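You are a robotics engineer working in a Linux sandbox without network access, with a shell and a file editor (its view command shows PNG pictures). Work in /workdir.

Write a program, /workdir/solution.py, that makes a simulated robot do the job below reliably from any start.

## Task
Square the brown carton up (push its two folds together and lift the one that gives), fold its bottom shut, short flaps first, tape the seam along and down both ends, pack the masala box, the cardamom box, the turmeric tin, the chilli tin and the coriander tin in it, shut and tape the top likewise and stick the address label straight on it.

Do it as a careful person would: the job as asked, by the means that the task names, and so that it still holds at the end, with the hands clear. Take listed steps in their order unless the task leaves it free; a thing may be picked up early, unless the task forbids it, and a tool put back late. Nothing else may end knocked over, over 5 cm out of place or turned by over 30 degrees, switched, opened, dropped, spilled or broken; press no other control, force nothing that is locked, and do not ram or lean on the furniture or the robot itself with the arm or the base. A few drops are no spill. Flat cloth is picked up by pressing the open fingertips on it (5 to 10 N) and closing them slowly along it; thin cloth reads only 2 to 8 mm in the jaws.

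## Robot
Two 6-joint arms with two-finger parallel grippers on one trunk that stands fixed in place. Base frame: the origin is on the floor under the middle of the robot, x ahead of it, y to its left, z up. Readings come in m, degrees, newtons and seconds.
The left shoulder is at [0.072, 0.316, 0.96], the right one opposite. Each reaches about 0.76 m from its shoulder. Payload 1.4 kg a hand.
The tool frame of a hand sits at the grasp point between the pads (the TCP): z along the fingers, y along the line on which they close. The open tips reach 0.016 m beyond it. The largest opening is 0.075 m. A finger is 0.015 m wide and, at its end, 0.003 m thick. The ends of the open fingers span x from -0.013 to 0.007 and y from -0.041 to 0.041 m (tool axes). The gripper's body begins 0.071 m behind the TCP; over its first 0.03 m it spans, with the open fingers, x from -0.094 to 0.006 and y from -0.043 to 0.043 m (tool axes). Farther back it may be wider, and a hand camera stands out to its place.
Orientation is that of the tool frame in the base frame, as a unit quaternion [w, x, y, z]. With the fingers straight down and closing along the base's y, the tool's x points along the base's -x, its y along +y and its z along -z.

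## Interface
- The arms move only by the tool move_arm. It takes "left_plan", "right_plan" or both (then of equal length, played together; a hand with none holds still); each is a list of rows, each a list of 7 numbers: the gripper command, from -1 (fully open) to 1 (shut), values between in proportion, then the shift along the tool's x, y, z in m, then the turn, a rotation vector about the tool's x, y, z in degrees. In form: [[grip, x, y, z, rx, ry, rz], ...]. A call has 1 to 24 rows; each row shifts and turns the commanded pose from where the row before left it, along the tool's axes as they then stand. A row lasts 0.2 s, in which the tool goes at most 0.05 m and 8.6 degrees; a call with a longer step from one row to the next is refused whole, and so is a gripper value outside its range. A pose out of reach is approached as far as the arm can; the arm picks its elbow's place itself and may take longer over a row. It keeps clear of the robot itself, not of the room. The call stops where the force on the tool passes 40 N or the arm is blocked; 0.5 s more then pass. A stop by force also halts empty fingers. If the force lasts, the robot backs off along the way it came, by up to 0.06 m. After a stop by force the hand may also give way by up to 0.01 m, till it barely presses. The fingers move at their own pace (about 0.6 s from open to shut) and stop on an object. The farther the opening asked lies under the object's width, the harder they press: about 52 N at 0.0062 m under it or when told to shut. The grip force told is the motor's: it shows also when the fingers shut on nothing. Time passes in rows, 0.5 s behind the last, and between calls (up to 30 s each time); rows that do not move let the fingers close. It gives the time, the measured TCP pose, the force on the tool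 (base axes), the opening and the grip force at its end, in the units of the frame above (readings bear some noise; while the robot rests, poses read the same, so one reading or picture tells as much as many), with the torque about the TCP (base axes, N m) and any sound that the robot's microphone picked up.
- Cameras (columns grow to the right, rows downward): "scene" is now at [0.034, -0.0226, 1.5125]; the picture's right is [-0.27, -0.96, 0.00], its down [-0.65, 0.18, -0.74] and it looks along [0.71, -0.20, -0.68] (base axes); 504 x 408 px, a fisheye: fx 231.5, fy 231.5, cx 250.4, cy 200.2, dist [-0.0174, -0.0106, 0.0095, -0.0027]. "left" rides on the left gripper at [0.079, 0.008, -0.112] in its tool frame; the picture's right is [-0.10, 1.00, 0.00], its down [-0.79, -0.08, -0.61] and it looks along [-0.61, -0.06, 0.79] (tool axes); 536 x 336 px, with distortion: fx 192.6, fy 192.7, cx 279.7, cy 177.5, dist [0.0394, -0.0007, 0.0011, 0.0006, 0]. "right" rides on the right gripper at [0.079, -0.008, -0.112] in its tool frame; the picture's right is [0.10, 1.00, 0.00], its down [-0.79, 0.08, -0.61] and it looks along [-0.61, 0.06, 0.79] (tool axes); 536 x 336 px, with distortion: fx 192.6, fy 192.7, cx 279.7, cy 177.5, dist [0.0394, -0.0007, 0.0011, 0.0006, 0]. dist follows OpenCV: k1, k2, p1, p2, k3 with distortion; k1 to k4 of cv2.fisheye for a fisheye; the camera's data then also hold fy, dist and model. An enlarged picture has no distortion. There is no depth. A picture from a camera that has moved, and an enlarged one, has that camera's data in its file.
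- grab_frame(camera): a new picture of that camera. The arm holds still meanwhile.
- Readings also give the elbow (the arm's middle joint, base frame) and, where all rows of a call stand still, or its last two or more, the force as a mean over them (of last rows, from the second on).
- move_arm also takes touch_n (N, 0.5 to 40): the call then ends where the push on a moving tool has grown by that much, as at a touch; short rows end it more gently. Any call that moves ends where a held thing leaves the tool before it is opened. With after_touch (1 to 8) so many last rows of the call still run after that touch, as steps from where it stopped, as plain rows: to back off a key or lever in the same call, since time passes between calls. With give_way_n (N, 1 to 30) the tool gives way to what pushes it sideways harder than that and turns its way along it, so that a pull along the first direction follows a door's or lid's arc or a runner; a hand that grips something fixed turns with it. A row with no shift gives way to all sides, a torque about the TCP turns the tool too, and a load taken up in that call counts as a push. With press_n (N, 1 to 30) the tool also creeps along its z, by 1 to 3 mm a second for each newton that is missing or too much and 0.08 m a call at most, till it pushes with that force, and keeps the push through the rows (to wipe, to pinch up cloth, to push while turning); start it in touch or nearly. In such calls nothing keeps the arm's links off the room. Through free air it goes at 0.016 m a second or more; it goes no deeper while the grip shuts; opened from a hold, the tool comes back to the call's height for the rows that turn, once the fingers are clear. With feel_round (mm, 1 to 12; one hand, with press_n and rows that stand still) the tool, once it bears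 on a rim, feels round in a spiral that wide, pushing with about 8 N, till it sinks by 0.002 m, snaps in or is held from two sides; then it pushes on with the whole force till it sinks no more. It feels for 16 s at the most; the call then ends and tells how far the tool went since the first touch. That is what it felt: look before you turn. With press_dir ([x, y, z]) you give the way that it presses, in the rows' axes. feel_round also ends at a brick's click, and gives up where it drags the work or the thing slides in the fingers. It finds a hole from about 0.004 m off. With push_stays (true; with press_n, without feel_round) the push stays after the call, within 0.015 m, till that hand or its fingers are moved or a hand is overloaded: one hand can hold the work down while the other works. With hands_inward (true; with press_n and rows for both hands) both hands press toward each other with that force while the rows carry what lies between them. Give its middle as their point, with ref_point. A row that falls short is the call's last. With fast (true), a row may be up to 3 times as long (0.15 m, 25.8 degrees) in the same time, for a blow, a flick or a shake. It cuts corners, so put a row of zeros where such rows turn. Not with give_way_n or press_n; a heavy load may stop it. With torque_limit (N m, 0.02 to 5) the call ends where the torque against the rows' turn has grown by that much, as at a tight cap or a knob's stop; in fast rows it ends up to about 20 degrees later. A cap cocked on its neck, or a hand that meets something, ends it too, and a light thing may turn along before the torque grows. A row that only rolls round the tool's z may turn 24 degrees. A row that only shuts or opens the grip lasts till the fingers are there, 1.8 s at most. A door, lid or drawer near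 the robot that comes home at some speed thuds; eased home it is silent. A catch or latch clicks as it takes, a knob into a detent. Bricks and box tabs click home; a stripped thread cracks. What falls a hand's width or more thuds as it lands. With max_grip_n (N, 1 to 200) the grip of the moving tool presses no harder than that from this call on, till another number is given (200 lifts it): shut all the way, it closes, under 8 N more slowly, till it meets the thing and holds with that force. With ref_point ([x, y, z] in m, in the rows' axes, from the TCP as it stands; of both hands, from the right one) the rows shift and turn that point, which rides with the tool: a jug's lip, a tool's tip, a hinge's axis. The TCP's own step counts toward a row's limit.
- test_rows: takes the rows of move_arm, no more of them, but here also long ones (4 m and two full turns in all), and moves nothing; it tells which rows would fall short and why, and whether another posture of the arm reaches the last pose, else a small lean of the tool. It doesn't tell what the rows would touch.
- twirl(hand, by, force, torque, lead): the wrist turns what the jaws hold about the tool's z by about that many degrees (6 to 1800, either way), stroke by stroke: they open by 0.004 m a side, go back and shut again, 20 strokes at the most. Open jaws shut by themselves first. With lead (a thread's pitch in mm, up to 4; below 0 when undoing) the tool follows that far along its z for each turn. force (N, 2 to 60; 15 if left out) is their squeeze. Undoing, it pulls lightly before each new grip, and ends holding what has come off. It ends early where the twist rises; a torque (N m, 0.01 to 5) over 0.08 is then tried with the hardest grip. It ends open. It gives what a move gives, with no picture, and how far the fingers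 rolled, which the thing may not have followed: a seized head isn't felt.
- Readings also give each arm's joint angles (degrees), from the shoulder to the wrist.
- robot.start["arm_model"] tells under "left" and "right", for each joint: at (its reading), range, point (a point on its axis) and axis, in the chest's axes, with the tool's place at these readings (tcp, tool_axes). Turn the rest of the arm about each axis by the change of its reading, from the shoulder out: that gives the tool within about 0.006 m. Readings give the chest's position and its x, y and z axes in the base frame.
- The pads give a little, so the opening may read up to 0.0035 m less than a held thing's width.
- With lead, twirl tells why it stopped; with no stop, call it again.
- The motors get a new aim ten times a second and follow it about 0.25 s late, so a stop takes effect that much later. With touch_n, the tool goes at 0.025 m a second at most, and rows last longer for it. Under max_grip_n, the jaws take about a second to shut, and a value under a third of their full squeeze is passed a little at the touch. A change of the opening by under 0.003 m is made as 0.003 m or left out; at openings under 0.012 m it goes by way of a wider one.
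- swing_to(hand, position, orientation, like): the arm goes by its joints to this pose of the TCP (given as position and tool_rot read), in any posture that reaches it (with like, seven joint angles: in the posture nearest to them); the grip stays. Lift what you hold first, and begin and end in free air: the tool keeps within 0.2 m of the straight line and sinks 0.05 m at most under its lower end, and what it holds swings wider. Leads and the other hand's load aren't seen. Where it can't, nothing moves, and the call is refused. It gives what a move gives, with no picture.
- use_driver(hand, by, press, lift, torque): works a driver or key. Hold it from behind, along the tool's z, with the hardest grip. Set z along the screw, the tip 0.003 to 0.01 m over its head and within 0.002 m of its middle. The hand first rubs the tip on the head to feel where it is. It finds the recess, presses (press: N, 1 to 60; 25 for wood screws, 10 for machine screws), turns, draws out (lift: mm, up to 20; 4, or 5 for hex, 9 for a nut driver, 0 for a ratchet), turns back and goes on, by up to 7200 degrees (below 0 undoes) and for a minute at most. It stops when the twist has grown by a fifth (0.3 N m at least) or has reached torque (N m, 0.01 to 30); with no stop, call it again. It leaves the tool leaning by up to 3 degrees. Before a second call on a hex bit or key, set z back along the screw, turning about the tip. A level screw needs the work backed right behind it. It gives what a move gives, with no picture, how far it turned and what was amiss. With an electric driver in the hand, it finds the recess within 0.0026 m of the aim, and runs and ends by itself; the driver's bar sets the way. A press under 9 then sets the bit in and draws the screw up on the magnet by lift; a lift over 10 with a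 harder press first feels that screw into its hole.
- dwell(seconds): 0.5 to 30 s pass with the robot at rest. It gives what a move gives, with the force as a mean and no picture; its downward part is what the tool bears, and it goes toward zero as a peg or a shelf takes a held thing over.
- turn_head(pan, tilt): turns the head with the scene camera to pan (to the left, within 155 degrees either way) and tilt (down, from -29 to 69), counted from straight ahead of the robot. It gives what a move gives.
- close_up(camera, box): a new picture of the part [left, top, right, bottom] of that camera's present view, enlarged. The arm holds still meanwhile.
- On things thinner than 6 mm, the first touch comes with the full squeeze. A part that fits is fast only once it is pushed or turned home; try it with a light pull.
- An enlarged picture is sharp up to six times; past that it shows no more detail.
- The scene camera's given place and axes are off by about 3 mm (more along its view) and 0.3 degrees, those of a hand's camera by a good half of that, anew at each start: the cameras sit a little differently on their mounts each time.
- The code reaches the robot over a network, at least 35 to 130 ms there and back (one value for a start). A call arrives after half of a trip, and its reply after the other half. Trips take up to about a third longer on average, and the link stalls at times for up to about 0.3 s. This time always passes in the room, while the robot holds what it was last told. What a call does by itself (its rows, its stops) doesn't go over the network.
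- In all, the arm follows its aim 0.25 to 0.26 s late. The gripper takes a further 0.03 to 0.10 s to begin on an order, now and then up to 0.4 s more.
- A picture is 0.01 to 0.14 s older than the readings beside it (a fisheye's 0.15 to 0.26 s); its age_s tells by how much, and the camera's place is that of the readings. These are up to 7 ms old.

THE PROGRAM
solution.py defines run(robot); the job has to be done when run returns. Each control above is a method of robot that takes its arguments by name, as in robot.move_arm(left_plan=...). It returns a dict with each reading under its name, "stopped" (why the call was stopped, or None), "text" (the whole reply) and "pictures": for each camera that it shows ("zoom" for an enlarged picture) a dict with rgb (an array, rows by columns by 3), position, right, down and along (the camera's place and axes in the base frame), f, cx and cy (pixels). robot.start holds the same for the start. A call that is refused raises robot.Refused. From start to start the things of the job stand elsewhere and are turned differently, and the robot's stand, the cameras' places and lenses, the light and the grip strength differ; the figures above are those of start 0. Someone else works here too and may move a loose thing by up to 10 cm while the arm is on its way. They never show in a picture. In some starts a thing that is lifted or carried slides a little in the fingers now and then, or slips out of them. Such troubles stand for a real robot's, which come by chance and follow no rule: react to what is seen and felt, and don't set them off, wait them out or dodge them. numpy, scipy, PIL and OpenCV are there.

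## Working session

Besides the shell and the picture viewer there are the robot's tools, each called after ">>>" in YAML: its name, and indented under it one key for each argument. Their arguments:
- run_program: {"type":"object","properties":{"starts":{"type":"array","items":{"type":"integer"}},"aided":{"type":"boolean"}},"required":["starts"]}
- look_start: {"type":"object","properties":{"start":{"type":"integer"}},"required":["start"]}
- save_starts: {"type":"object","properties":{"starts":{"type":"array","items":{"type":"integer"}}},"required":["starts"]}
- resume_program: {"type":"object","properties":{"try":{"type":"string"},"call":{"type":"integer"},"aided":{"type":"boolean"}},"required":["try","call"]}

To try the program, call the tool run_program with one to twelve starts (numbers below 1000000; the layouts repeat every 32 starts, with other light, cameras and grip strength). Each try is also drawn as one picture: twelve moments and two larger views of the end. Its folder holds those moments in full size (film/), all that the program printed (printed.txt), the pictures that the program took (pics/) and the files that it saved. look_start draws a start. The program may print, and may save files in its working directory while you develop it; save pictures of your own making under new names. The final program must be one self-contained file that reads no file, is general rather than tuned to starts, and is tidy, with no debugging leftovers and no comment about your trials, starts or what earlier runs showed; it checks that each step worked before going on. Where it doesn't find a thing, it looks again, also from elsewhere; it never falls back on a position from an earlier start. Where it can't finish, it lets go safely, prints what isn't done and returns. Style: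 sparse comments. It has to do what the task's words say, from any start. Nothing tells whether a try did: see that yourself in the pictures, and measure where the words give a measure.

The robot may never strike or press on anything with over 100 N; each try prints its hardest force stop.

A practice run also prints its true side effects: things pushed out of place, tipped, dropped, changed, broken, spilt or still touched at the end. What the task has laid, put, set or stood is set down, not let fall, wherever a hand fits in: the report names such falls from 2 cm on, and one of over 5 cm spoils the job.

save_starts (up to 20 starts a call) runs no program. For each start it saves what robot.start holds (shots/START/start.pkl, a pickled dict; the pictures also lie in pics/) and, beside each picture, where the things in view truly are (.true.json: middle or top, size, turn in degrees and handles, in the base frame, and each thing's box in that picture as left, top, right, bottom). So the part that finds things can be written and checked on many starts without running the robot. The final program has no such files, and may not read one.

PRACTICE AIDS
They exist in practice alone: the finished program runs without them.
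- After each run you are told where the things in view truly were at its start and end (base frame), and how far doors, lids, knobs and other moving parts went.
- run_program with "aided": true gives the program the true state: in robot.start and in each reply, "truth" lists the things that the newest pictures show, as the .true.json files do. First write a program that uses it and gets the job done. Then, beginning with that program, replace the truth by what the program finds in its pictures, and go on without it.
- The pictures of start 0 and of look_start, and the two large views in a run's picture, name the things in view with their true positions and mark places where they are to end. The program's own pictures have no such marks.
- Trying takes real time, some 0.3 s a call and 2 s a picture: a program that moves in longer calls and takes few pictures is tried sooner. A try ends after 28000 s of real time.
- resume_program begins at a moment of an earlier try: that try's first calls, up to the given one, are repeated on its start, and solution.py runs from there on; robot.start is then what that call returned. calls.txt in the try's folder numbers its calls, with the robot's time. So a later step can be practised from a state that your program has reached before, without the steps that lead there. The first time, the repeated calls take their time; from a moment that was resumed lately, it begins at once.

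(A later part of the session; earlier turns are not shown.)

>>> run_program:
  starts: [110,111,112,113,114,115,116,117,118,119,120,138]
  aided: true

```text
start 110: the program ran to its end; ended at 770 s after 339 calls; force stops 0; side effects: tape gun on the floor; picture: runs/133_start110/film.png
truly, at the start (base frame, m): brown carton middle [0.515, 0.075, 0.742], turned -90.0 degrees; masala box middle [0.608, 0.466, 0.758], turned -94.0 degrees; brown carton inside top [0.47, 0.075, 0.818], turned -90.0 degrees; cardamom box middle [0.425, 0.246, 0.758], turned -176.0 degrees; turmeric tin middle [0.513, 0.424, 0.76], turned 39.0 degrees; chilli tin middle [0.425, 0.464, 0.76], turned 73.0 degrees; coriander tin middle [0.395, 0.382, 0.76], turned 3.0 degrees; address label middle [0.505, -0.43, 0.815], turned -90.0 degrees; brown carton back bottom flap middle [0.426, -0.075, 0.751], turned to 0.0 degrees (shut 90.0, open 0.0); brown carton front bottom flap middle [0.426, 0.075, 0.742], turned to 0.0 degrees (shut 90.0, open 0.0); brown carton left bottom flap middle [0.43, 0.11, 0.748], turned to 0.0 degrees (shut 90.0, open 0.0); brown carton back wall middle [0.515, -0.075, 0.751], turned to 178.0 degrees (shut 90.0, open 0.0); brown carton left wall middle [0.515, 0.11, 0.748], turned to 2.0 degrees (shut 90.0, open 0.0); brown carton back top flap middle [0.604, -0.075, 0.751], turned to 0.0 degrees (shut 90.0, open 0.0); brown carton front top flap middle [0.604, 0.075, 0.742], turned to 0.0 degrees (shut 90.0, open 0.0); brown carton left top flap middle [0.6, 0.11, 0.748], turned to 0.0 degrees (shut 90.0, open 0.0)
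truly, at the end (base frame, m): brown carton middle [0.491, 0.078, 0.866], turned 152.0 degrees; masala box middle [0.608, 0.466, 0.758], turned -94.0 degrees; brown carton inside top [0.455, 0.01, 0.911], turned 152.0 degrees; cardamom box middle [0.375, 0.568, 0.758], turned -139.0 degrees; turmeric tin middle [0.513, 0.424, 0.76], turned 39.0 degrees; chilli tin middle [0.425, 0.464, 0.76], turned 73.0 degrees; coriander tin middle [0.395, 0.382, 0.76], turned 3.0 degrees; address label middle [0.505, -0.43, 0.815], turned -90.0 degrees
truly, parts that move: brown carton back bottom flap turns from 90 (shut) to 0 (open) degrees: 0 at the start, -14.6 to 90.5 on the way, 90.4 at the end; brown carton front bottom flap turns from 90 (shut) to 0 (open) degrees: 0 at the start, -4 to 90.5 on the way, 90.5 at the end; brown carton left bottom flap turns from 90 (shut) to 0 (open) degrees: 0 at the start, 0 to 172 on the way, 96.3 at the end; brown carton back wall turns from 90 (shut) to 0 (open) degrees: 178 at the start, 45 to 178 on the way, 92.6 at the end; brown carton left wall turns from 90 (shut) to 0 (open) degrees: 2 at the start, 2 to 135 on the way, 87.4 at the end; brown carton back top flap turns from 90 (shut) to 0 (open) degrees: 0 at the start, -0.1 to 2.5 on the way, 0.4 at the end; brown carton front top flap turns from 90 (shut) to 0 (open) degrees: 0 at the start, -2.5 to 1.5 on the way, 1 at the end; brown carton left top flap turns from 90 (shut) to 0 (open) degrees: 0 at the start, 0 to 0 on the way, -0 at the end
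FAILED tape_seam the tape gun is not to be seen

start 111: the program ran to its end; ended at 1286 s after 550 calls; force stops 0; side effects: none; picture: runs/133_start111/film.png
truly, at the start (base frame, m): brown carton middle [0.431, 0.067, 0.742], turned -58.0 degrees; masala box middle [0.636, 0.187, 0.758], turned -135.0 degrees; brown carton inside top [0.394, 0.043, 0.818], turned -58.0 degrees; cardamom box middle [0.438, 0.385, 0.758], turned -70.0 degrees; turmeric tin middle [0.299, 0.347, 0.76], turned -52.0 degrees; chilli tin middle [0.423, 0.284, 0.76], turned -41.0 degrees; coriander tin middle [0.345, 0.448, 0.76], turned 140.0 degrees; address label middle [0.458, -0.487, 0.815], turned -112.0 degrees; brown carton left bottom flap middle [0.341, 0.051, 0.748], turned to 0.0 degrees (shut 90.0, open 0.0); brown carton front bottom flap middle [0.356, 0.02, 0.742], turned to 0.0 degrees (shut 90.0, open 0.0); brown carton back bottom flap middle [0.436, -0.107, 0.751], turned to 0.0 degrees (shut 90.0, open 0.0); brown carton left wall middle [0.413, 0.096, 0.748], turned to 2.0 degrees (shut 90.0, open 0.0); brown carton back wall middle [0.511, -0.06, 0.751], turned to 178.0 degrees (shut 90.0, open 0.0); brown carton left top flap middle [0.485, 0.142, 0.748], turned to 0.0 degrees (shut 90.0, open 0.0); brown carton front top flap middle [0.507, 0.114, 0.742], turned to 0.0 degrees (shut 90.0, open 0.0); brown carton back top flap middle [0.586, -0.013, 0.751], turned to 0.0 degrees (shut 90.0, open 0.0)
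truly, at the end (base frame, m): brown carton middle [0.479, 0.078, 0.792], turned -31.0 degrees; masala box middle [0.464, -0.043, 0.765], turned 152.0 degrees; brown carton inside top [0.439, 0.012, 0.748], turned -31.0 degrees; cardamom box middle [0.5, 0.013, 0.765], turned -31.0 degrees; turmeric tin middle [0.351, 0.014, 0.768], turned -79.0 degrees; coriander tin middle [0.418, 0.025, 0.767], turned 80.0 degrees; address label middle [0.458, -0.487, 0.815], turned -112.0 degrees
truly, parts that move: brown carton left bottom flap turns from 90 (shut) to 0 (open) degrees: 0 at the start, 0 to 172 on the way, 89.9 at the end; brown carton front bottom flap turns from 90 (shut) to 0 (open) degrees: 0 at the start, -4 to 90.5 on the way, 90.2 at the end; brown carton back bottom flap turns from 90 (shut) to 0 (open) degrees: 0 at the start, -26 to 90.5 on the way, 90.2 at the end; brown carton left wall turns from 90 (shut) to 0 (open) degrees: 2 at the start, 2 to 135 on the way, 87.4 at the end; brown carton back wall turns from 90 (shut) to 0 (open) degrees: 178 at the start, 45 to 178 on the way, 92.6 at the end; brown carton left top flap turns from 90 (shut) to 0 (open) degrees: 0 at the start, -42.8 to 25.4 on the way, 3.4 at the end; brown carton front top flap turns from 90 (shut) to 0 (open) degrees: 0 at the start, -60.5 to 1.5 on the way, -17.1 at the end; brown carton back top flap turns from 90 (shut) to 0 (open) degrees: 0 at the start, -58.1 to 2.3 on the way, -22.4 at the end
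FAILED shut_top the short flaps do not fold

start 112: the program ran to its end; ended at 1162 s after 558 calls; force stops 0; side effects: none; picture: runs/133_start112/film.png
truly, at the start (base frame, m): brown carton middle [0.461, 0.041, 0.742], turned -86.0 degrees; masala box middle [0.44, 0.517, 0.758], turned -88.0 degrees; brown carton inside top [0.417, 0.038, 0.818], turned -86.0 degrees; cardamom box middle [0.684, 0.34, 0.758], turned -21.0 degrees; turmeric tin middle [0.406, 0.28, 0.76], turned 53.0 degrees; chilli tin middle [0.499, 0.299, 0.76], turned -104.0 degrees; coriander tin middle [0.645, 0.072, 0.76], turned 161.0 degrees; address label middle [0.595, -0.447, 0.815], turned -126.0 degrees; brown carton back bottom flap middle [0.384, -0.115, 0.751], turned to 0.0 degrees (shut 90.0, open 0.0); brown carton front bottom flap middle [0.373, 0.035, 0.742], turned to 0.0 degrees (shut 90.0, open 0.0); brown carton left bottom flap middle [0.374, 0.07, 0.748], turned to 0.0 degrees (shut 90.0, open 0.0); brown carton back wall middle [0.473, -0.108, 0.751], turned to 178.0 degrees (shut 90.0, open 0.0); brown carton left wall middle [0.459, 0.076, 0.748], turned to 2.0 degrees (shut 90.0, open 0.0); brown carton left top flap middle [0.543, 0.083, 0.748], turned to 0.0 degrees (shut 90.0, open 0.0); brown carton back top flap middle [0.561, -0.101, 0.751], turned to 0.0 degrees (shut 90.0, open 0.0); brown carton front top flap middle [0.55, 0.048, 0.742], turned to 0.0 degrees (shut 90.0, open 0.0)
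truly, at the end (base frame, m): brown carton middle [0.47, 0.079, 0.792], turned -33.0 degrees; masala box middle [0.458, -0.039, 0.765], turned 147.0 degrees; brown carton inside top [0.428, 0.015, 0.748], turned -33.0 degrees; cardamom box middle [0.493, 0.017, 0.765], turned -31.0 degrees; turmeric tin middle [0.346, 0.031, 0.768], turned 20.0 degrees; chilli tin middle [0.521, 0.161, 0.76], turned -112.0 degrees; coriander tin middle [0.37, 0.612, 0.76], turned -130.0 degrees; address label middle [0.595, -0.447, 0.815], turned -126.0 degrees
truly, parts that move: brown carton back bottom flap turns from 90 (shut) to 0 (open) degrees: 0 at the start, -26.5 to 90.4 on the way, 90.3 at the end; brown carton front bottom flap turns from 90 (shut) to 0 (open) degrees: 0 at the start, -5.8 to 90.4 on the way, 90.3 at the end; brown carton left bottom flap turns from 90 (shut) to 0 (open) degrees: 0 at the start, 0 to 172 on the way, 90 at the end; brown carton back wall turns from 90 (shut) to 0 (open) degrees: 178 at the start, 45 to 178 on the way, 92.6 at the end; brown carton left wall turns from 90 (shut) to 0 (open) degrees: 2 at the start, 2 to 135 on the way, 87.4 at the end; brown carton left top flap turns from 90 (shut) to 0 (open) degrees: 0 at the start, -57.7 to 0.2 on the way, -26.9 at the end; brown carton back top flap turns from 90 (shut) to 0 (open) degrees: 0 at the start, -50.5 to 4.8 on the way, -23.2 at the end; brown carton front top flap turns from 90 (shut) to 0 (open) degrees: 0 at the start, -59.9 to 6.6 on the way, -28.3 at the end
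FAILED pack one of the goods is not to be seen

start 113: the program ran to its end; ended at 1703 s after 841 calls; force stops 1, the hardest at 40 N; side effects: none; picture: runs/133_start113/film.png
truly, at the start (base frame, m): brown carton middle [0.465, 0.025, 0.742], turned -90.0 degrees; masala box middle [0.57, 0.201, 0.758], turned -77.0 degrees; brown carton inside top [0.42, 0.025, 0.818], turned -90.0 degrees; cardamom box middle [0.698, 0.267, 0.758], turned -117.0 degrees; turmeric tin middle [0.371, 0.303, 0.76], turned 104.0 degrees; chilli tin middle [0.678, 0.163, 0.76], turned -179.0 degrees; coriander tin middle [0.449, 0.427, 0.76], turned 6.0 degrees; address label middle [0.455, -0.48, 0.815], turned -90.0 degrees; brown carton back bottom flap middle [0.376, -0.125, 0.751], turned to 0.0 degrees (shut 90.0, open 0.0); brown carton front bottom flap middle [0.376, 0.025, 0.742], turned to 0.0 degrees (shut 90.0, open 0.0); brown carton left bottom flap middle [0.38, 0.06, 0.748], turned to 0.0 degrees (shut 90.0, open 0.0); brown carton back wall middle [0.465, -0.125, 0.751], turned to 178.0 degrees (shut 90.0, open 0.0); brown carton left wall middle [0.465, 0.06, 0.748], turned to 2.0 degrees (shut 90.0, open 0.0); brown carton back top flap middle [0.554, -0.125, 0.751], turned to 0.0 degrees (shut 90.0, open 0.0); brown carton front top flap middle [0.554, 0.025, 0.742], turned to 0.0 degrees (shut 90.0, open 0.0); brown carton left top flap middle [0.55, 0.06, 0.748], turned to 0.0 degrees (shut 90.0, open 0.0)
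truly, at the end (base frame, m): brown carton middle [0.393, 0.074, 0.792], turned 32.0 degrees; coriander tin middle [0.412, 0.002, 0.766], turned 19.0 degrees; address label middle [0.444, -0.01, 0.845], turned -58.0 degrees
truly, parts that move: brown carton back bottom flap turns from 90 (shut) to 0 (open) degrees: 0 at the start, -32.7 to 90.6 on the way, 90 at the end; brown carton front bottom flap turns from 90 (shut) to 0 (open) degrees: 0 at the start, -5.3 to 90.5 on the way, 90 at the end; brown carton left bottom flap turns from 90 (shut) to 0 (open) degrees: 0 at the start, 0 to 172 on the way, 89.7 at the end; brown carton back wall turns from 90 (shut) to 0 (open) degrees: 178 at the start, 45 to 178 on the way, 92.5 at the end; brown carton left wall turns from 90 (shut) to 0 (open) degrees: 2 at the start, 2 to 135 on the way, 87.5 at the end; brown carton back top flap turns from 90 (shut) to 0 (open) degrees: 0 at the start, -50.9 to 90.3 on the way, 90.2 at the end; brown carton front top flap turns from 90 (shut) to 0 (open) degrees: 0 at the start, -58.3 to 90.3 on the way, 90.3 at the end; brown carton left top flap turns from 90 (shut) to 0 (open) degrees: 0 at the start, -53.7 to 117.2 on the way, 89.9 at the end

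start 114: the program ran to its end; ended at 817 s after 305 calls; force stops 1, the hardest at 41 N; side effects: none; picture: runs/133_start114/film.png
truly, at the start (base frame, m): brown carton middle [0.432, 0.093, 0.742], turned -83.0 degrees; masala box middle [0.344, 0.291, 0.758], turned -139.0 degrees; brown carton inside top [0.388, 0.088, 0.818], turned -83.0 degrees; cardamom box middle [0.543, 0.33, 0.758], turned -26.0 degrees; turmeric tin middle [0.456, 0.517, 0.76], turned 68.0 degrees; chilli tin middle [0.601, 0.501, 0.76], turned -167.0 degrees; coriander tin middle [0.63, 0.204, 0.76], turned -175.0 degrees; address label middle [0.521, -0.416, 0.815], turned -78.0 degrees; brown carton back bottom flap middle [0.363, -0.067, 0.751], turned to 0.0 degrees (shut 90.0, open 0.0); brown carton front bottom flap middle [0.344, 0.082, 0.742], turned to 0.0 degrees (shut 90.0, open 0.0); brown carton left bottom flap middle [0.344, 0.117, 0.748], turned to 0.0 degrees (shut 90.0, open 0.0); brown carton back wall middle [0.451, -0.056, 0.751], turned to 178.0 degrees (shut 90.0, open 0.0); brown carton left wall middle [0.428, 0.128, 0.748], turned to 2.0 degrees (shut 90.0, open 0.0); brown carton back top flap middle [0.539, -0.045, 0.751], turned to 0.0 degrees (shut 90.0, open 0.0); brown carton front top flap middle [0.521, 0.104, 0.742], turned to 0.0 degrees (shut 90.0, open 0.0); brown carton left top flap middle [0.512, 0.138, 0.748], turned to 0.0 degrees (shut 90.0, open 0.0)
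truly, at the end (base frame, m): brown carton middle [0.497, 0.073, 0.853], turned -124.0 degrees; masala box middle [0.328, 0.597, 0.758], turned -130.0 degrees; cardamom box middle [0.342, 0.479, 0.758], turned 32.0 degrees; turmeric tin middle [0.456, 0.517, 0.76], turned 68.0 degrees; chilli tin middle [0.601, 0.501, 0.76], turned -167.0 degrees; coriander tin middle [0.519, 0.449, 0.76], turned -148.0 degrees; address label middle [0.521, -0.416, 0.815], turned -78.0 degrees
truly, parts that move: brown carton back bottom flap turns from 90 (shut) to 0 (open) degrees: 0 at the start, -30.8 to 3.3 on the way, -7.6 at the end; brown carton front bottom flap turns from 90 (shut) to 0 (open) degrees: 0 at the start, -8 to 0.7 on the way, -6.3 at the end; brown carton left bottom flap turns from 90 (shut) to 0 (open) degrees: 0 at the start, -0.3 to 125.1 on the way, 52.9 at the end; brown carton back wall turns from 90 (shut) to 0 (open) degrees: 178 at the start, 45 to 178 on the way, 97.5 at the end; brown carton left wall turns from 90 (shut) to 0 (open) degrees: 2 at the start, 2 to 102.3 on the way, 82.5 at the end; brown carton back top flap turns from 90 (shut) to 0 (open) degrees: 0 at the start, -13 to 1 on the way, -1.1 at the end; brown carton front top flap turns from 90 (shut) to 0 (open) degrees: 0 at the start, -1.1 to 2.8 on the way, -0.7 at the end; brown carton left top flap turns from 90 (shut) to 0 (open) degrees: 0 at the start, -0.5 to 1.3 on the way, 1.3 at the end
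FAILED shut_short a short flap was missed

start 115: the program ran to its end; ended at 1638 s after 762 calls; force stops 0; side effects: none; picture: runs/133_start115/film.png
truly, at the start (base frame, m): brown carton middle [0.392, 0.097, 0.742], turned -86.0 degrees; masala box middle [0.497, 0.435, 0.758], turned 90.0 degrees; brown carton inside top [0.347, 0.094, 0.818], turned -86.0 degrees; cardamom box middle [0.52, 0.278, 0.758], turned 136.0 degrees; turmeric tin middle [0.415, 0.307, 0.76], turned -88.0 degrees; chilli tin middle [0.666, 0.24, 0.76], turned -39.0 degrees; coriander tin middle [0.395, 0.392, 0.76], turned 104.0 degrees; address label middle [0.497, -0.418, 0.815], turned -62.0 degrees; brown carton back bottom flap middle [0.314, -0.059, 0.751], turned to 0.0 degrees (shut 90.0, open 0.0); brown carton front bottom flap middle [0.303, 0.091, 0.742], turned to 0.0 degrees (shut 90.0, open 0.0); brown carton back wall middle [0.402, -0.053, 0.751], turned to 178.0 degrees (shut 90.0, open 0.0); brown carton left bottom flap middle [0.304, 0.126, 0.748], turned to 0.0 degrees (shut 90.0, open 0.0); brown carton left wall middle [0.389, 0.132, 0.748], turned to 2.0 degrees (shut 90.0, open 0.0); brown carton back top flap middle [0.491, -0.046, 0.751], turned to 0.0 degrees (shut 90.0, open 0.0); brown carton front top flap middle [0.48, 0.103, 0.742], turned to 0.0 degrees (shut 90.0, open 0.0); brown carton left top flap middle [0.474, 0.138, 0.748], turned to 0.0 degrees (shut 90.0, open 0.0)
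truly, at the end (base frame, m): brown carton middle [0.41, 0.079, 0.792], turned 26.0 degrees; coriander tin middle [0.425, 0.005, 0.766], turned 114.0 degrees; address label middle [0.456, -0.012, 0.845], turned -65.0 degrees
truly, parts that move: brown carton back bottom flap turns from 90 (shut) to 0 (open) degrees: 0 at the start, -30.9 to 90.5 on the way, 90 at the end; brown carton front bottom flap turns from 90 (shut) to 0 (open) degrees: 0 at the start, -4.1 to 90.5 on the way, 90 at the end; brown carton back wall turns from 90 (shut) to 0 (open) degrees: 178 at the start, 45 to 178 on the way, 92.6 at the end; brown carton left bottom flap turns from 90 (shut) to 0 (open) degrees: 0 at the start, -0.1 to 172 on the way, 89.7 at the end; brown carton left wall turns from 90 (shut) to 0 (open) degrees: 2 at the start, 2 to 102.5 on the way, 87.4 at the end; brown carton back top flap turns from 90 (shut) to 0 (open) degrees: 0 at the start, -59.1 to 90.3 on the way, 90.3 at the end; brown carton front top flap turns from 90 (shut) to 0 (open) degrees: 0 at the start, -82.1 to 90.3 on the way, 90.3 at the end; brown carton left top flap turns from 90 (shut) to 0 (open) degrees: 0 at the start, -49.1 to 114.3 on the way, 90 at the end

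start 116: the program ran to its end; ended at 1474 s after 720 calls; force stops 1, the hardest at 46 N; side effects: none; picture: runs/133_start116/film.png
truly, at the start (base frame, m): masala box middle [0.459, 0.318, 0.758], turned 59.0 degrees; brown carton inside top [0.387, 0.104, 0.818], turned -94.0 degrees; cardamom box middle [0.59, 0.348, 0.758], turned -17.0 degrees; turmeric tin middle [0.633, 0.09, 0.76], turned 166.0 degrees; chilli tin middle [0.295, 0.357, 0.76], turned 134.0 degrees; coriander tin middle [0.485, 0.443, 0.76], turned -11.0 degrees; address label middle [0.472, -0.471, 0.815], turned -101.0 degrees; red tape gun middle [0.438, -0.281, 0.769], turned 2.0 degrees; label feeder middle [0.498, -0.476, 0.777], turned -101.0 degrees; brown carton left bottom flap middle [0.349, 0.141, 0.748], turned to 0.0 degrees (shut 90.0, open 0.0); brown carton front bottom flap middle [0.343, 0.107, 0.742], turned to 0.0 degrees (shut 90.0, open 0.0); brown carton left wall middle [0.434, 0.136, 0.748], turned to 2.0 degrees (shut 90.0, open 0.0); brown carton left top flap middle [0.519, 0.13, 0.748], turned to 0.0 degrees (shut 90.0, open 0.0); brown carton right bottom flap middle [0.335, -0.078, 0.744], turned to -0.0 degrees (shut 90.0, open 0.0); brown carton right wall middle [0.42, -0.084, 0.744], turned to 2.0 degrees (shut 90.0, open 0.0); brown carton back bottom flap middle [0.333, -0.043, 0.751], turned to 0.0 degrees (shut 90.0, open 0.0)
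truly, at the end (base frame, m): brown carton middle [0.39, 0.051, 0.792], turned 31.0 degrees; coriander tin middle [0.407, -0.031, 0.767], turned 1.0 degrees; address label middle [0.436, -0.039, 0.845], turned -61.0 degrees
truly, parts that move: brown carton left bottom flap turns from 90 (shut) to 0 (open) degrees: 0 at the start, 0 to 172 on the way, 89.7 at the end; brown carton front bottom flap turns from 90 (shut) to 0 (open) degrees: 0 at the start, -6.4 to 90.5 on the way, 90 at the end; brown carton left wall turns from 90 (shut) to 0 (open) degrees: 2 at the start, 2 to 102.5 on the way, 87.5 at the end; brown carton left top flap turns from 90 (shut) to 0 (open) degrees: 0 at the start, -54.7 to 114.2 on the way, 89.9 at the end; brown carton right bottom flap turns from 90 (shut) to 0 (open) degrees: -0 at the start, -0.3 to 172 on the way, 89.9 at the end; brown carton right wall turns from 90 (shut) to 0 (open) degrees: 2 at the start, 2 to 135 on the way, 87.5 at the end; brown carton back bottom flap turns from 90 (shut) to 0 (open) degrees: 0 at the start, -32.3 to 90.5 on the way, 90 at the end; brown carton back wall turns from 90 (shut) to 0 (open) degrees: 178 at the start, 45 to 178 on the way, 92.5 at the end

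start 117: the program ran to its end; ended at 1715 s after 830 calls; force stops 0; side effects: none; picture: runs/133_start117/film.png
truly, at the start (base frame, m): brown carton middle [0.375, 0.081, 0.742], turned -13.0 degrees; masala box middle [0.499, 0.587, 0.758], turned 155.0 degrees; brown carton inside top [0.365, 0.037, 0.818], turned -13.0 degrees; cardamom box middle [0.339, 0.391, 0.758], turned 91.0 degrees; turmeric tin middle [0.5, 0.338, 0.76], turned -35.0 degrees; chilli tin middle [0.597, 0.399, 0.76], turned -106.0 degrees; coriander tin middle [0.247, 0.606, 0.76], turned -8.0 degrees; address label middle [0.324, -0.373, 0.815], turned -89.0 degrees; brown carton left bottom flap middle [0.321, 0.006, 0.748], turned to 0.0 degrees (shut 90.0, open 0.0); brown carton left wall middle [0.34, 0.089, 0.748], turned to 2.0 degrees (shut 90.0, open 0.0); brown carton front bottom flap middle [0.355, -0.006, 0.742], turned to 0.0 degrees (shut 90.0, open 0.0); brown carton left top flap middle [0.36, 0.172, 0.748], turned to 0.0 degrees (shut 90.0, open 0.0); brown carton front top flap middle [0.395, 0.167, 0.742], turned to 0.0 degrees (shut 90.0, open 0.0); brown carton back bottom flap middle [0.501, -0.039, 0.751], turned to 0.0 degrees (shut 90.0, open 0.0); red tape gun middle [0.388, -0.181, 0.769], turned 2.0 degrees; brown carton back wall middle [0.521, 0.047, 0.751], turned to 178.0 degrees (shut 90.0, open 0.0)
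truly, at the end (base frame, m): brown carton middle [0.391, 0.064, 0.792], turned 34.0 degrees; coriander tin middle [0.401, -0.026, 0.768], turned -36.0 degrees; address label middle [0.442, -0.023, 0.845], turned -56.0 degrees; label feeder middle [0.35, -0.372, 0.777], turned -89.0 degrees
truly, parts that move: brown carton left bottom flap turns from 90 (shut) to 0 (open) degrees: 0 at the start, 0 to 172 on the way, 89.7 at the end; brown carton left wall turns from 90 (shut) to 0 (open) degrees: 2 at the start, 2 to 103.3 on the way, 87.4 at the end; brown carton front bottom flap turns from 90 (shut) to 0 (open) degrees: 0 at the start, -6.3 to 90.5 on the way, 90 at the end; brown carton left top flap turns from 90 (shut) to 0 (open) degrees: 0 at the start, -53.5 to 114.5 on the way, 90 at the end; brown carton front top flap turns from 90 (shut) to 0 (open) degrees: 0 at the start, -76.4 to 90.3 on the way, 90.3 at the end; brown carton back bottom flap turns from 90 (shut) to 0 (open) degrees: 0 at the start, -33.6 to 90.5 on the way, 90 at the end; brown carton back wall turns from 90 (shut) to 0 (open) degrees: 178 at the start, 45 to 178 on the way, 92.6 at the end; brown carton back top flap turns from 90 (shut) to 0 (open) degrees: 0 at the start, -61.1 to 90.3 on the way, 90.3 at the end

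start 118: the program ran to its end; ended at 1545 s after 724 calls; force stops 0; side effects: none; picture: runs/133_start118/film.png
truly, at the start (base frame, m): masala box middle [0.533, 0.547, 0.758], turned 33.0 degrees; brown carton inside top [0.42, 0.148, 0.818], turned -93.0 degrees; cardamom box middle [0.57, 0.317, 0.758], turned 162.0 degrees; turmeric tin middle [0.628, 0.15, 0.76], turned 90.0 degrees; chilli tin middle [0.447, 0.321, 0.76], turned -114.0 degrees; coriander tin middle [0.455, 0.428, 0.76], turned 31.0 degrees; address label middle [0.5, -0.396, 0.815], turned -103.0 degrees; label feeder middle [0.526, -0.402, 0.777], turned -103.0 degrees; red tape gun middle [0.488, -0.231, 0.769], turned 2.0 degrees; brown carton right bottom flap middle [0.37, -0.035, 0.744], turned to -0.0 degrees (shut 90.0, open 0.0); brown carton right wall middle [0.454, -0.039, 0.744], turned to 2.0 degrees (shut 90.0, open 0.0); brown carton back bottom flap middle [0.368, 0.001, 0.751], turned to 0.0 degrees (shut 90.0, open 0.0); brown carton back wall middle [0.456, -0.004, 0.751], turned to 178.0 degrees (shut 90.0, open 0.0)
truly, at the end (base frame, m): brown carton middle [0.397, 0.053, 0.792], turned 32.0 degrees; coriander tin middle [0.419, -0.025, 0.767], turned 44.0 degrees; address label middle [0.448, -0.034, 0.845], turned -59.0 degrees
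truly, parts that move: brown carton right bottom flap turns from 90 (shut) to 0 (open) degrees: -0 at the start, -0.1 to 172 on the way, 89.9 at the end; brown carton right wall turns from 90 (shut) to 0 (open) degrees: 2 at the start, 2 to 135 on the way, 87.4 at the end; brown carton back bottom flap turns from 90 (shut) to 0 (open) degrees: 0 at the start, -22.5 to 90.5 on the way, 90 at the end; brown carton back wall turns from 90 (shut) to 0 (open) degrees: 178 at the start, 45 to 178 on the way, 92.6 at the end; brown carton front bottom flap turns from 90 (shut) to 0 (open) degrees: 0 at the start, -4.3 to 90.5 on the way, 90 at the end; brown carton left bottom flap turns from 90 (shut) to 0 (open) degrees: 0 at the start, 0 to 172 on the way, 89.7 at the end; brown carton left wall turns from 90 (shut) to 0 (open) degrees: 2 at the start, 2 to 107.3 on the way, 87.4 at the end; brown carton left top flap turns from 90 (shut) to 0 (open) degrees: 0 at the start, -57.6 to 117.1 on the way, 90 at the end

start 119: the program ran to its end; ended at 1761 s after 854 calls; force stops 1, the hardest at 56 N; side effects: none; picture: runs/133_start119/film.png
truly, at the start (base frame, m): brown carton middle [0.365, 0.075, 0.742], turned -90.0 degrees; masala box middle [0.475, 0.44, 0.758], turned -114.0 degrees; brown carton inside top [0.32, 0.075, 0.818], turned -90.0 degrees; cardamom box middle [0.565, 0.265, 0.758], turned -167.0 degrees; turmeric tin middle [0.266, 0.244, 0.76], turned 123.0 degrees; chilli tin middle [0.292, 0.399, 0.76], turned -24.0 degrees; coriander tin middle [0.366, 0.296, 0.76], turned -136.0 degrees; address label middle [0.355, -0.43, 0.815], turned -90.0 degrees; label feeder middle [0.381, -0.43, 0.777], turned -90.0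 degrees; red tape gun middle [0.388, -0.281, 0.769], turned 2.0 degrees; brown carton left bottom flap middle [0.28, 0.11, 0.748], turned to 0.0 degrees (shut 90.0, open 0.0); brown carton left wall middle [0.365, 0.11, 0.748], turned to 2.0 degrees (shut 90.0, open 0.0); brown carton right bottom flap middle [0.28, -0.11, 0.744], turned to -0.0 degrees (shut 90.0, open 0.0); brown carton left top flap middle [0.45, 0.11, 0.748], turned to 0.0 degrees (shut 90.0, open 0.0); brown carton right wall middle [0.365, -0.11, 0.744], turned to 2.0 degrees (shut 90.0, open 0.0); brown carton front bottom flap middle [0.276, 0.075, 0.742], turned to 0.0 degrees (shut 90.0, open 0.0)
truly, at the end (base frame, m): brown carton middle [0.399, 0.067, 0.792], turned 33.0 degrees; coriander tin middle [0.419, -0.011, 0.767], turned -103.0 degrees; address label middle [0.451, -0.016, 0.845], turned -55.0 degrees; label feeder middle [0.381, -0.43, 0.777], turned -90.0 degrees
truly, parts that move: brown carton left bottom flap turns from 90 (shut) to 0 (open) degrees: 0 at the start, 0 to 172 on the way, 89.7 at the end; brown carton left wall turns from 90 (shut) to 0 (open) degrees: 2 at the start, 2 to 135 on the way, 88.3 at the end; brown carton right bottom flap turns from 90 (shut) to 0 (open) degrees: -0 at the start, -0.3 to 172 on the way, 89.9 at the end; brown carton left top flap turns from 90 (shut) to 0 (open) degrees: 0 at the start, -50.2 to 118.1 on the way, 89.9 at the end; brown carton right wall turns from 90 (shut) to 0 (open) degrees: 2 at the start, 2 to 135 on the way, 88.3 at the end; brown carton front bottom flap turns from 90 (shut) to 0 (open) degrees: 0 at the start, -2.3 to 90.5 on the way, 90 at the end; brown carton back bottom flap turns from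 90 (shut) to 0 (open) degrees: 0 at the start, -32.6 to 90.5 on the way, 90 at the end; brown carton back wall turns from 90 (shut) to 0 (open) degrees: 178 at the start, 45 to 178 on the way, 91.7 at the end

start 120: the program ran to its end; ended at 1532 s after 733 calls; force stops 0; side effects: none; picture: runs/133_start120/film.png
truly, at the start (base frame, m): brown carton middle [0.409, 0.13, 0.742], turned -104.0 degrees; masala box middle [0.337, 0.451, 0.758], turned 41.0 degrees; brown carton inside top [0.366, 0.141, 0.818], turned -104.0 degrees; cardamom box middle [0.614, 0.327, 0.758], turned -95.0 degrees; turmeric tin middle [0.431, 0.306, 0.76], turned -154.0 degrees; chilli tin middle [0.251, 0.238, 0.76], turned -153.0 degrees; coriander tin middle [0.609, 0.196, 0.76], turned 167.0 degrees; address label middle [0.269, -0.523, 0.815], turned -61.0 degrees; brown carton back bottom flap middle [0.287, 0.006, 0.751], turned to 0.0 degrees (shut 90.0, open 0.0); brown carton left bottom flap middle [0.335, 0.184, 0.748], turned to 0.0 degrees (shut 90.0, open 0.0); brown carton back wall middle [0.373, -0.016, 0.751], turned to 178.0 degrees (shut 90.0, open 0.0); brown carton front bottom flap middle [0.323, 0.151, 0.742], turned to 0.0 degrees (shut 90.0, open 0.0); brown carton left wall middle [0.418, 0.164, 0.748], turned to 2.0 degrees (shut 90.0, open 0.0); brown carton back top flap middle [0.459, -0.037, 0.751], turned to 0.0 degrees (shut 90.0, open 0.0); brown carton left top flap middle [0.5, 0.143, 0.748], turned to 0.0 degrees (shut 90.0, open 0.0); brown carton front top flap middle [0.495, 0.108, 0.742], turned to 0.0 degrees (shut 90.0, open 0.0)
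truly, at the end (base frame, m): brown carton middle [0.4, 0.068, 0.792], turned 34.0 degrees; coriander tin middle [0.409, -0.016, 0.768], turned -155.0 degrees; address label middle [0.457, -0.016, 0.845], turned -57.0 degrees; label feeder middle [0.291, -0.51, 0.777], turned -61.0 degrees
truly, parts that move: brown carton back bottom flap turns from 90 (shut) to 0 (open) degrees: 0 at the start, -19.2 to 90.5 on the way, 90 at the end; brown carton left bottom flap turns from 90 (shut) to 0 (open) degrees: 0 at the start, -0.3 to 172 on the way, 89.7 at the end; brown carton back wall turns from 90 (shut) to 0 (open) degrees: 178 at the start, 45 to 178 on the way, 92.5 at the end; brown carton front bottom flap turns from 90 (shut) to 0 (open) degrees: 0 at the start, -4.6 to 90.5 on the way, 90 at the end; brown carton left wall turns from 90 (shut) to 0 (open) degrees: 2 at the start, 2 to 135 on the way, 87.5 at the end; brown carton back top flap turns from 90 (shut) to 0 (open) degrees: 0 at the start, -65.5 to 90.3 on the way, 90.3 at the end; brown carton left top flap turns from 90 (shut) to 0 (open) degrees: 0 at the start, -43.6 to 118 on the way, 90 at the end; brown carton front top flap turns from 90 (shut) to 0 (open) degrees: 0 at the start, -83.4 to 90.3 on the way, 90.3 at the end

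start 138: the program ran to its end; ended at 1177 s after 556 calls; force stops 0; side effects: none; picture: runs/133_start138/film.png
truly, at the start (base frame, m): brown carton middle [0.299, 0.005, 0.742], turned -86.0 degrees; masala box middle [0.449, 0.351, 0.758], turned 169.0 degrees; brown carton inside top [0.254, 0.002, 0.818], turned -86.0 degrees; cardamom box middle [0.447, 0.221, 0.758], turned -93.0 degrees; turmeric tin middle [0.349, 0.209, 0.76], turned 146.0 degrees; chilli tin middle [0.287, 0.407, 0.76], turned -92.0 degrees; coriander tin middle [0.589, 0.303, 0.76], turned 146.0 degrees; address label middle [0.345, -0.5, 0.815], turned -75.0 degrees; brown carton left wall middle [0.297, 0.04, 0.748], turned to 2.0 degrees (shut 90.0, open 0.0); brown carton front bottom flap middle [0.21, -0.001, 0.742], turned to 0.0 degrees (shut 90.0, open 0.0); brown carton left bottom flap middle [0.212, 0.034, 0.748], turned to 0.0 degrees (shut 90.0, open 0.0); brown carton back wall middle [0.309, -0.144, 0.751], turned to 178.0 degrees (shut 90.0, open 0.0); brown carton back bottom flap middle [0.221, -0.15, 0.751], turned to 0.0 degrees (shut 90.0, open 0.0); brown carton left top flap middle [0.381, 0.046, 0.748], turned to 0.0 degrees (shut 90.0, open 0.0); brown carton front top flap middle [0.388, 0.011, 0.742], turned to 0.0 degrees (shut 90.0, open 0.0); brown carton back top flap middle [0.398, -0.138, 0.751], turned to 0.0 degrees (shut 90.0, open 0.0)
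truly, at the end (base frame, m): brown carton middle [0.47, 0.072, 0.866], turned 152.0 degrees; masala box middle [0.447, 0.389, 0.758], turned -166.0 degrees; brown carton inside top [0.434, 0.004, 0.911], turned 152.0 degrees; cardamom box middle [0.42, 0.496, 0.758], turned 29.0 degrees; turmeric tin middle [0.304, 0.512, 0.76], turned -155.0 degrees; chilli tin middle [0.287, 0.407, 0.76], turned -92.0 degrees; coriander tin middle [0.589, 0.303, 0.76], turned 146.0 degrees; address label middle [0.345, -0.5, 0.815], turned -75.0 degrees; label feeder middle [0.37, -0.494, 0.777], turned -75.0 degrees
truly, parts that move: brown carton left wall turns from 90 (shut) to 0 (open) degrees: 2 at the start, 2 to 135 on the way, 87.4 at the end; brown carton front bottom flap turns from 90 (shut) to 0 (open) degrees: 0 at the start, -3.9 to 90.5 on the way, 90.4 at the end; brown carton left bottom flap turns from 90 (shut) to 0 (open) degrees: 0 at the start, 0 to 172 on the way, 95.6 at the end; brown carton back wall turns from 90 (shut) to 0 (open) degrees: 178 at the start, 45 to 178 on the way, 92.6 at the end; brown carton back bottom flap turns from 90 (shut) to 0 (open) degrees: 0 at the start, -14.1 to 90.5 on the way, 90.4 at the end; brown carton left top flap turns from 90 (shut) to 0 (open) degrees: 0 at the start, 0 to 2.1 on the way, 1.3 at the end; brown carton front top flap turns from 90 (shut) to 0 (open) degrees: 0 at the start, -1.4 to 2.6 on the way, 1 at the end; brown carton back top flap turns from 90 (shut) to 0 (open) degrees: 0 at the start, -1.6 to 2.4 on the way, 1.5 at the end
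FAILED tape_seam the seam is not taped
```

```bash
cd /workdir; ./sm 133; grep -h "^zeros" runs/133_*/log.txt | cut -c1-120
```

```text
## 133_start110
=square@82;=park_gun@98;=stand_tube@115;=crease_flaps@162;=shut_short@198;=shut_bottom@236; TIGHT route right [ 0.026 -0.009 -0.009] take_gun;AGAIN the seam is not taped;UPSET lay_tape the tape gun has slid in the fingers; [t=755.6] heard: thud;AGAIN the seam is not taped;FAILED tape_seam the tape gun is not to be seen;
## 133_start111
=square@102;=park_gun@118;=stand_tube@134;=crease_flaps@172;=shut_short@210;=shut_bottom@245;=tape_seam@319;POSTURE on end;=turn_over@349;=spread_flaps@369;=pack@469;AGAIN moved;AGAIN moved; TIGHT route left [ 0.027 -0.006 -0.006] steer_box;AGAIN moved;AGAIN moved;FAILED shut_top the short flaps do not fold;
## 133_start112
=square@103;=park_gun@120;=stand_tube@136;=crease_flaps@171;=shut_short@208;=shut_bottom@244;AGAIN the seam is not taped;=tape_seam@399;POSTURE on end;=turn_over@433;=spread_flaps@453;UPSET pack_one 1 (left hand): the held thing left the tool;AGAIN the chilli tin is not in the carton; [t=1153.5] heard: thud;UPSET pack_one 12 (left hand): the held thing left the tool;AGAIN the chilli tin is not in the carton;FAILED pack one of the goods is not to be seen;
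## 133_start113
 [t=196.1] STOP 11 (right hand): force at 40 N ;UPSET overbend 11 (right hand): force at 40 N ; [t=204.5] heard: thud;=square@158;=park_gun@173;=stand_tube@187;=crease_flaps@223;=shut_short@262;=shut_bottom@300;AGAIN the seam is not taped;=tape_seam@454;POSTURE on end;=turn_over@487;=spread_flaps@508;=pack@626;=shut_top@672;=tape_seam2@757;=return_gun@773;=turn_box@785;=take_label@800;=stick_label@841;
## 133_start114
=square@105;=park_gun@120;=stand_tube@135;=crease_flaps@174;UPSET nip (1,) a short flap was missed; TIGHT route right [ 0.021 -0.01 -0.01 ] steer_box; [t=559.1] STOP 11 (right hand): force at 41 N ;UPSET steer_box 11 (right hand): force at 41 N ;UPSET nip (1,) a short flap was missed;UPSET nip (1,) a short flap was missed;UPSET nip (1,) a short flap was missed;FAILED shut_short a short flap was missed;
## 133_start115
UPSET the cardamom box was missed;=square@127;=park_gun@144;=stand_tube@159;=crease_flaps@196;=shut_short@234;=shut_bottom@274;=tape_seam@348;POSTURE upside down;POSTURE on end;=turn_over@405;=spread_flaps@428; TIGHT route left [ 0.025 -0.007 -0.007] pack_one; TIGHT route left [ 0.025 -0.007 -0.007] pack_one; TIGHT route left [ 0.025 -0.005 -0.005] pack_one; TIGHT route left [ 0.025 -0.005 -0.005] pack_one; TIGHT route left [ 0.025 -0.006 -0.006] pack_one;=pack@544;=shut_top@590;=tape_seam2@669;=return_gun@686;=turn_box@707;=take_label@724;=stick_label@762;
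## 133_start116
UPSET the turmeric tin was missed;UPSET the turmeric tin was missed;=square@119;=park_gun@135;=stand_tube@153;=crease_flaps@189;=shut_short@229;=shut_bottom@267;=tape_seam@343;POSTURE on end;=turn_over@375;=spread_flaps@398;=pack@500;=shut_top@544;=tape_seam2@629;=return_gun@648;=turn_box@659; [t=1392.7] STOP 2 (right hand): force at 46 N ;=take_label@678;=stick_label@720;
## 133_start117
UPSET 1 (left hand): the held thing left the tool;=square@139;=park_gun@156;=stand_tube@172;=crease_flaps@211;=shut_short@249;=shut_bottom@290;AGAIN the seam is not taped;=tape_seam@440;POSTURE on end;=turn_over@473;=spread_flaps@494;UPSET pack_one the masala box has been moved;AGAIN the masala box is not in the carton; TIGHT route left [ 0.026 -0.005 -0.005] pack_one; TIGHT route left [ 0.019 -0.004 -0.004] pack_one;UPSET pack_one 4 (left hand): the held thing left the tool;AGAIN the cardamom box is not in the carton;=pack@625;=shut_top@667;=tape_seam2@741;=return_gun@759;=turn_box@771; TIGHT route right [ 0.025 -0.011 -0.011] pinch_label;=take_label@790;=stick_label@830;
## 133_start118
=square@120;=park_gun@136;=stand_tube@153;=crease_flaps@204;=shut_short@240;=shut_bottom@276;=tape_seam@352;POSTURE on end;=turn_over@385;=spread_flaps@405;=pack@510;=shut_top@553;=tape_seam2@640;=return_gun@655;=turn_box@667;=take_label@684;=stick_label@724;
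## 133_start119
=square@119;=park_gun@136;=stand_tube@153;=crease_flaps@178;=shut_short@216;=shut_bottom@253;AGAIN the seam is not taped;=tape_seam@405;POSTURE on end;=turn_over@438;=spread_flaps@458; TIGHT route left [ 0.024 -0.007 -0.007] pack_one; TIGHT route left [ 0.024 -0.006 -0.006] pack_one; TIGHT route left [ 0.024 -0.005 -0.005] pack_one; TIGHT route left [ 0.024 -0.005 -0.005] pack_one; TIGHT route left [ 0.024 -0.006 -0.006] pack_one;=pack@561;UPSET fold_long_over () a long flap has not gone home; [t=1336.1] STOP 2 (right hand): force at 56 N ;UPSET fold_long_over () 2 (right hand): force at 56 N ;=shut_top@669;=tape_seam2@759;=return_gun@776;=turn_box@788;=take_label@803;=stick_label@854;
## 133_start120
=square@105;=park_gun@122;=stand_tube@137;=crease_flaps@173;=shut_short@209;=shut_bottom@246; [t=678.7] right hand out of reach, : row 1 (row 1: the arm can't take that pose from this posture; short by 0.0 m and 3.0 de;UPSET lay_tape right hand out of reach, ;=tape_seam@321;POSTURE upside down;POSTURE on end;=turn_over@379;=spread_flaps@403; TIGHT route left [ 0.026 -0.006 -0.006] pack_one; TIGHT route left [ 0.026 -0.006 -0.006] pack_one; TIGHT route left [ 0.026 -0.005 -0.005] pack_one; TIGHT route left [ 0.026 -0.005 -0.005] pack_one; TIGHT route left [ 0.026 -0.006 -0.006] pack_one;=pack@513;AGAIN moved;=shut_top@563;=tape_seam2@647;=return_gun@665;=turn_box@675;=take_label@694;=stick_label@733;
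## 133_start138
=square@107;=park_gun@125;=stand_tube@140;=crease_flaps@176;=shut_short@216;=shut_bottom@252;AGAIN the seam is not taped; [t=777.4] heard: thud;UPSET lay_tape 11 (right hand): the held thing left the tool;AGAIN the seam is not taped; TIGHT route left [ 0.026 -0.005 -0.005] steer_box;AGAIN the tape gun is not in its place;AGAIN the tape gun is not in its place;UPSET lay_tape the long flaps cannot be held down;AGAIN the seam is not taped;AGAIN the seam is not taped;FAILED tape_seam the seam is not taped;
zeros left [-0.01  0.01  0.05  4.82  0.36  2.03] [ 0.   0.1 -0.1  0.2  1.5 -0. ] 222 0.91
zeros right [-0.23 -0.01  0.07  1.63 -0.59  2.4 ] [-0.4  0.3 -0.7 -1.1  2.3  0.9] 216 0.72
zeros left [-0.13 -0.02  0.03 -0.49  2.57  1.6 ] [-0.1 -0.  -0.  -0.1  0.9  0.4] 209 0.64
zeros right [-0.17 -0.02  0.06  4.61  1.75  0.82] [-0.1  0.5 -0.1  0.3  1.7 -1. ] 200 0.63
zeros left [-0.79  0.06  0.1   3.91 -0.32 -4.63] [-0.4  0.1 -0.1 -1.6  2.6  2.2] 186 0.96
zeros right [-0.54 -0.01  0.05 -0.83 -1.67 -0.29] [-0.4  0.5 -0.2  1.7  2.9  0.7] 169 0.86
zeros left [-0.08  0.02  0.04  2.82  1.38 -2.32] [-0.   0.1 -0.1 -0.8 -0.  -0.3] 221 0.83
zeros right [-0.33 -0.03  0.04 -3.82 -0.02 -1.32] [-0.5  0.5 -0.4  0.8  2.1  0.4] 199 0.69
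zeros left [-0.41  0.07  0.06 -0.1  -0.5  -0.41] [-0.4  0.3 -0.1 -0.  -0.2  1.6] 191 0.81
zeros right [-0.67  0.01  0.14  6.41  0.03 -3.73] [-0.6  0.3 -0.4  1.3  1.6  1.5] 208 0.71
zeros left [-0.32  0.04  0.06  2.37 -1.14  3.52] [-0.2  0.  -0.3 -0.8  0.3  1.2] 138 0.76
zeros right [-0.32 -0.04  0.03 -3.02  0.19  0.92] [-0.2  0.1  0.1  3.4  1.2  1. ] 144 0.75
zeros left [ 0.05 -0.06 -0.    2.4   1.87 -0.24] [ 0.2 -0.4 -0.  -0.2  4.  -2.9] 204 0.89
zeros right [-0.45 -0.04  0.06 -0.57 -0.81 -3.12] [-0.4  0.6 -0.3  1.3  2.7  1. ] 206 0.9
zeros left [-0.45  0.01  0.09  1.22  0.13  4.23] [-0.3 -0.  -0.3  0.5  0.4  1.6] 187 1.06
zeros right [-0.54  0.02  0.06  1.92  0.74 -4.05] [-0.3  0.2 -0.   4.5  3.1  0. ] 183 0.95
zeros left [-0.68  0.02  0.11  0.29  0.97  0.58] [-0.5  0.2 -0.3 -0.5 -0.   0.3] 189 0.93
zeros right [-0.13 -0.1   0.06  1.87  1.29 -4.57] [-0.1  1.  -0.6  0.5  1.  -1.1] 213 0.68
zeros left [0.   0.01 0.04 3.6  1.06 0.64] [ 0.  -0.1 -0.1  0.2  2.4  0.2] 200 0.89
zeros right [-0.34 -0.03  0.07 -1.93 -0.03 -1.94] [-0.4  0.3 -0.2  0.7  2.6  1.9] 191 0.98
zeros left [-0.47  0.07  0.11  1.68 -2.24 -0.47] [-0.3  0.3 -0.3 -1.6 -0.1  1.5] 190 0.95
zeros right [-0.07 -0.04  0.05 -0.52  0.75 -0.82] [-0.2  0.3 -0.2 -0.7  2.2  3.9] 207 0.89
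zeros left [-0.07  0.03  0.04  1.22  1.37 -1.74] [-0.1 -0.   0.  -0.5  2.7  2.8] 143 0.8
zeros right [-0.39 -0.02  0.07  1.15 -0.42  1.69] [-0.5  0.3  0.1  4.2  1.  -0.8] 147 0.67
```

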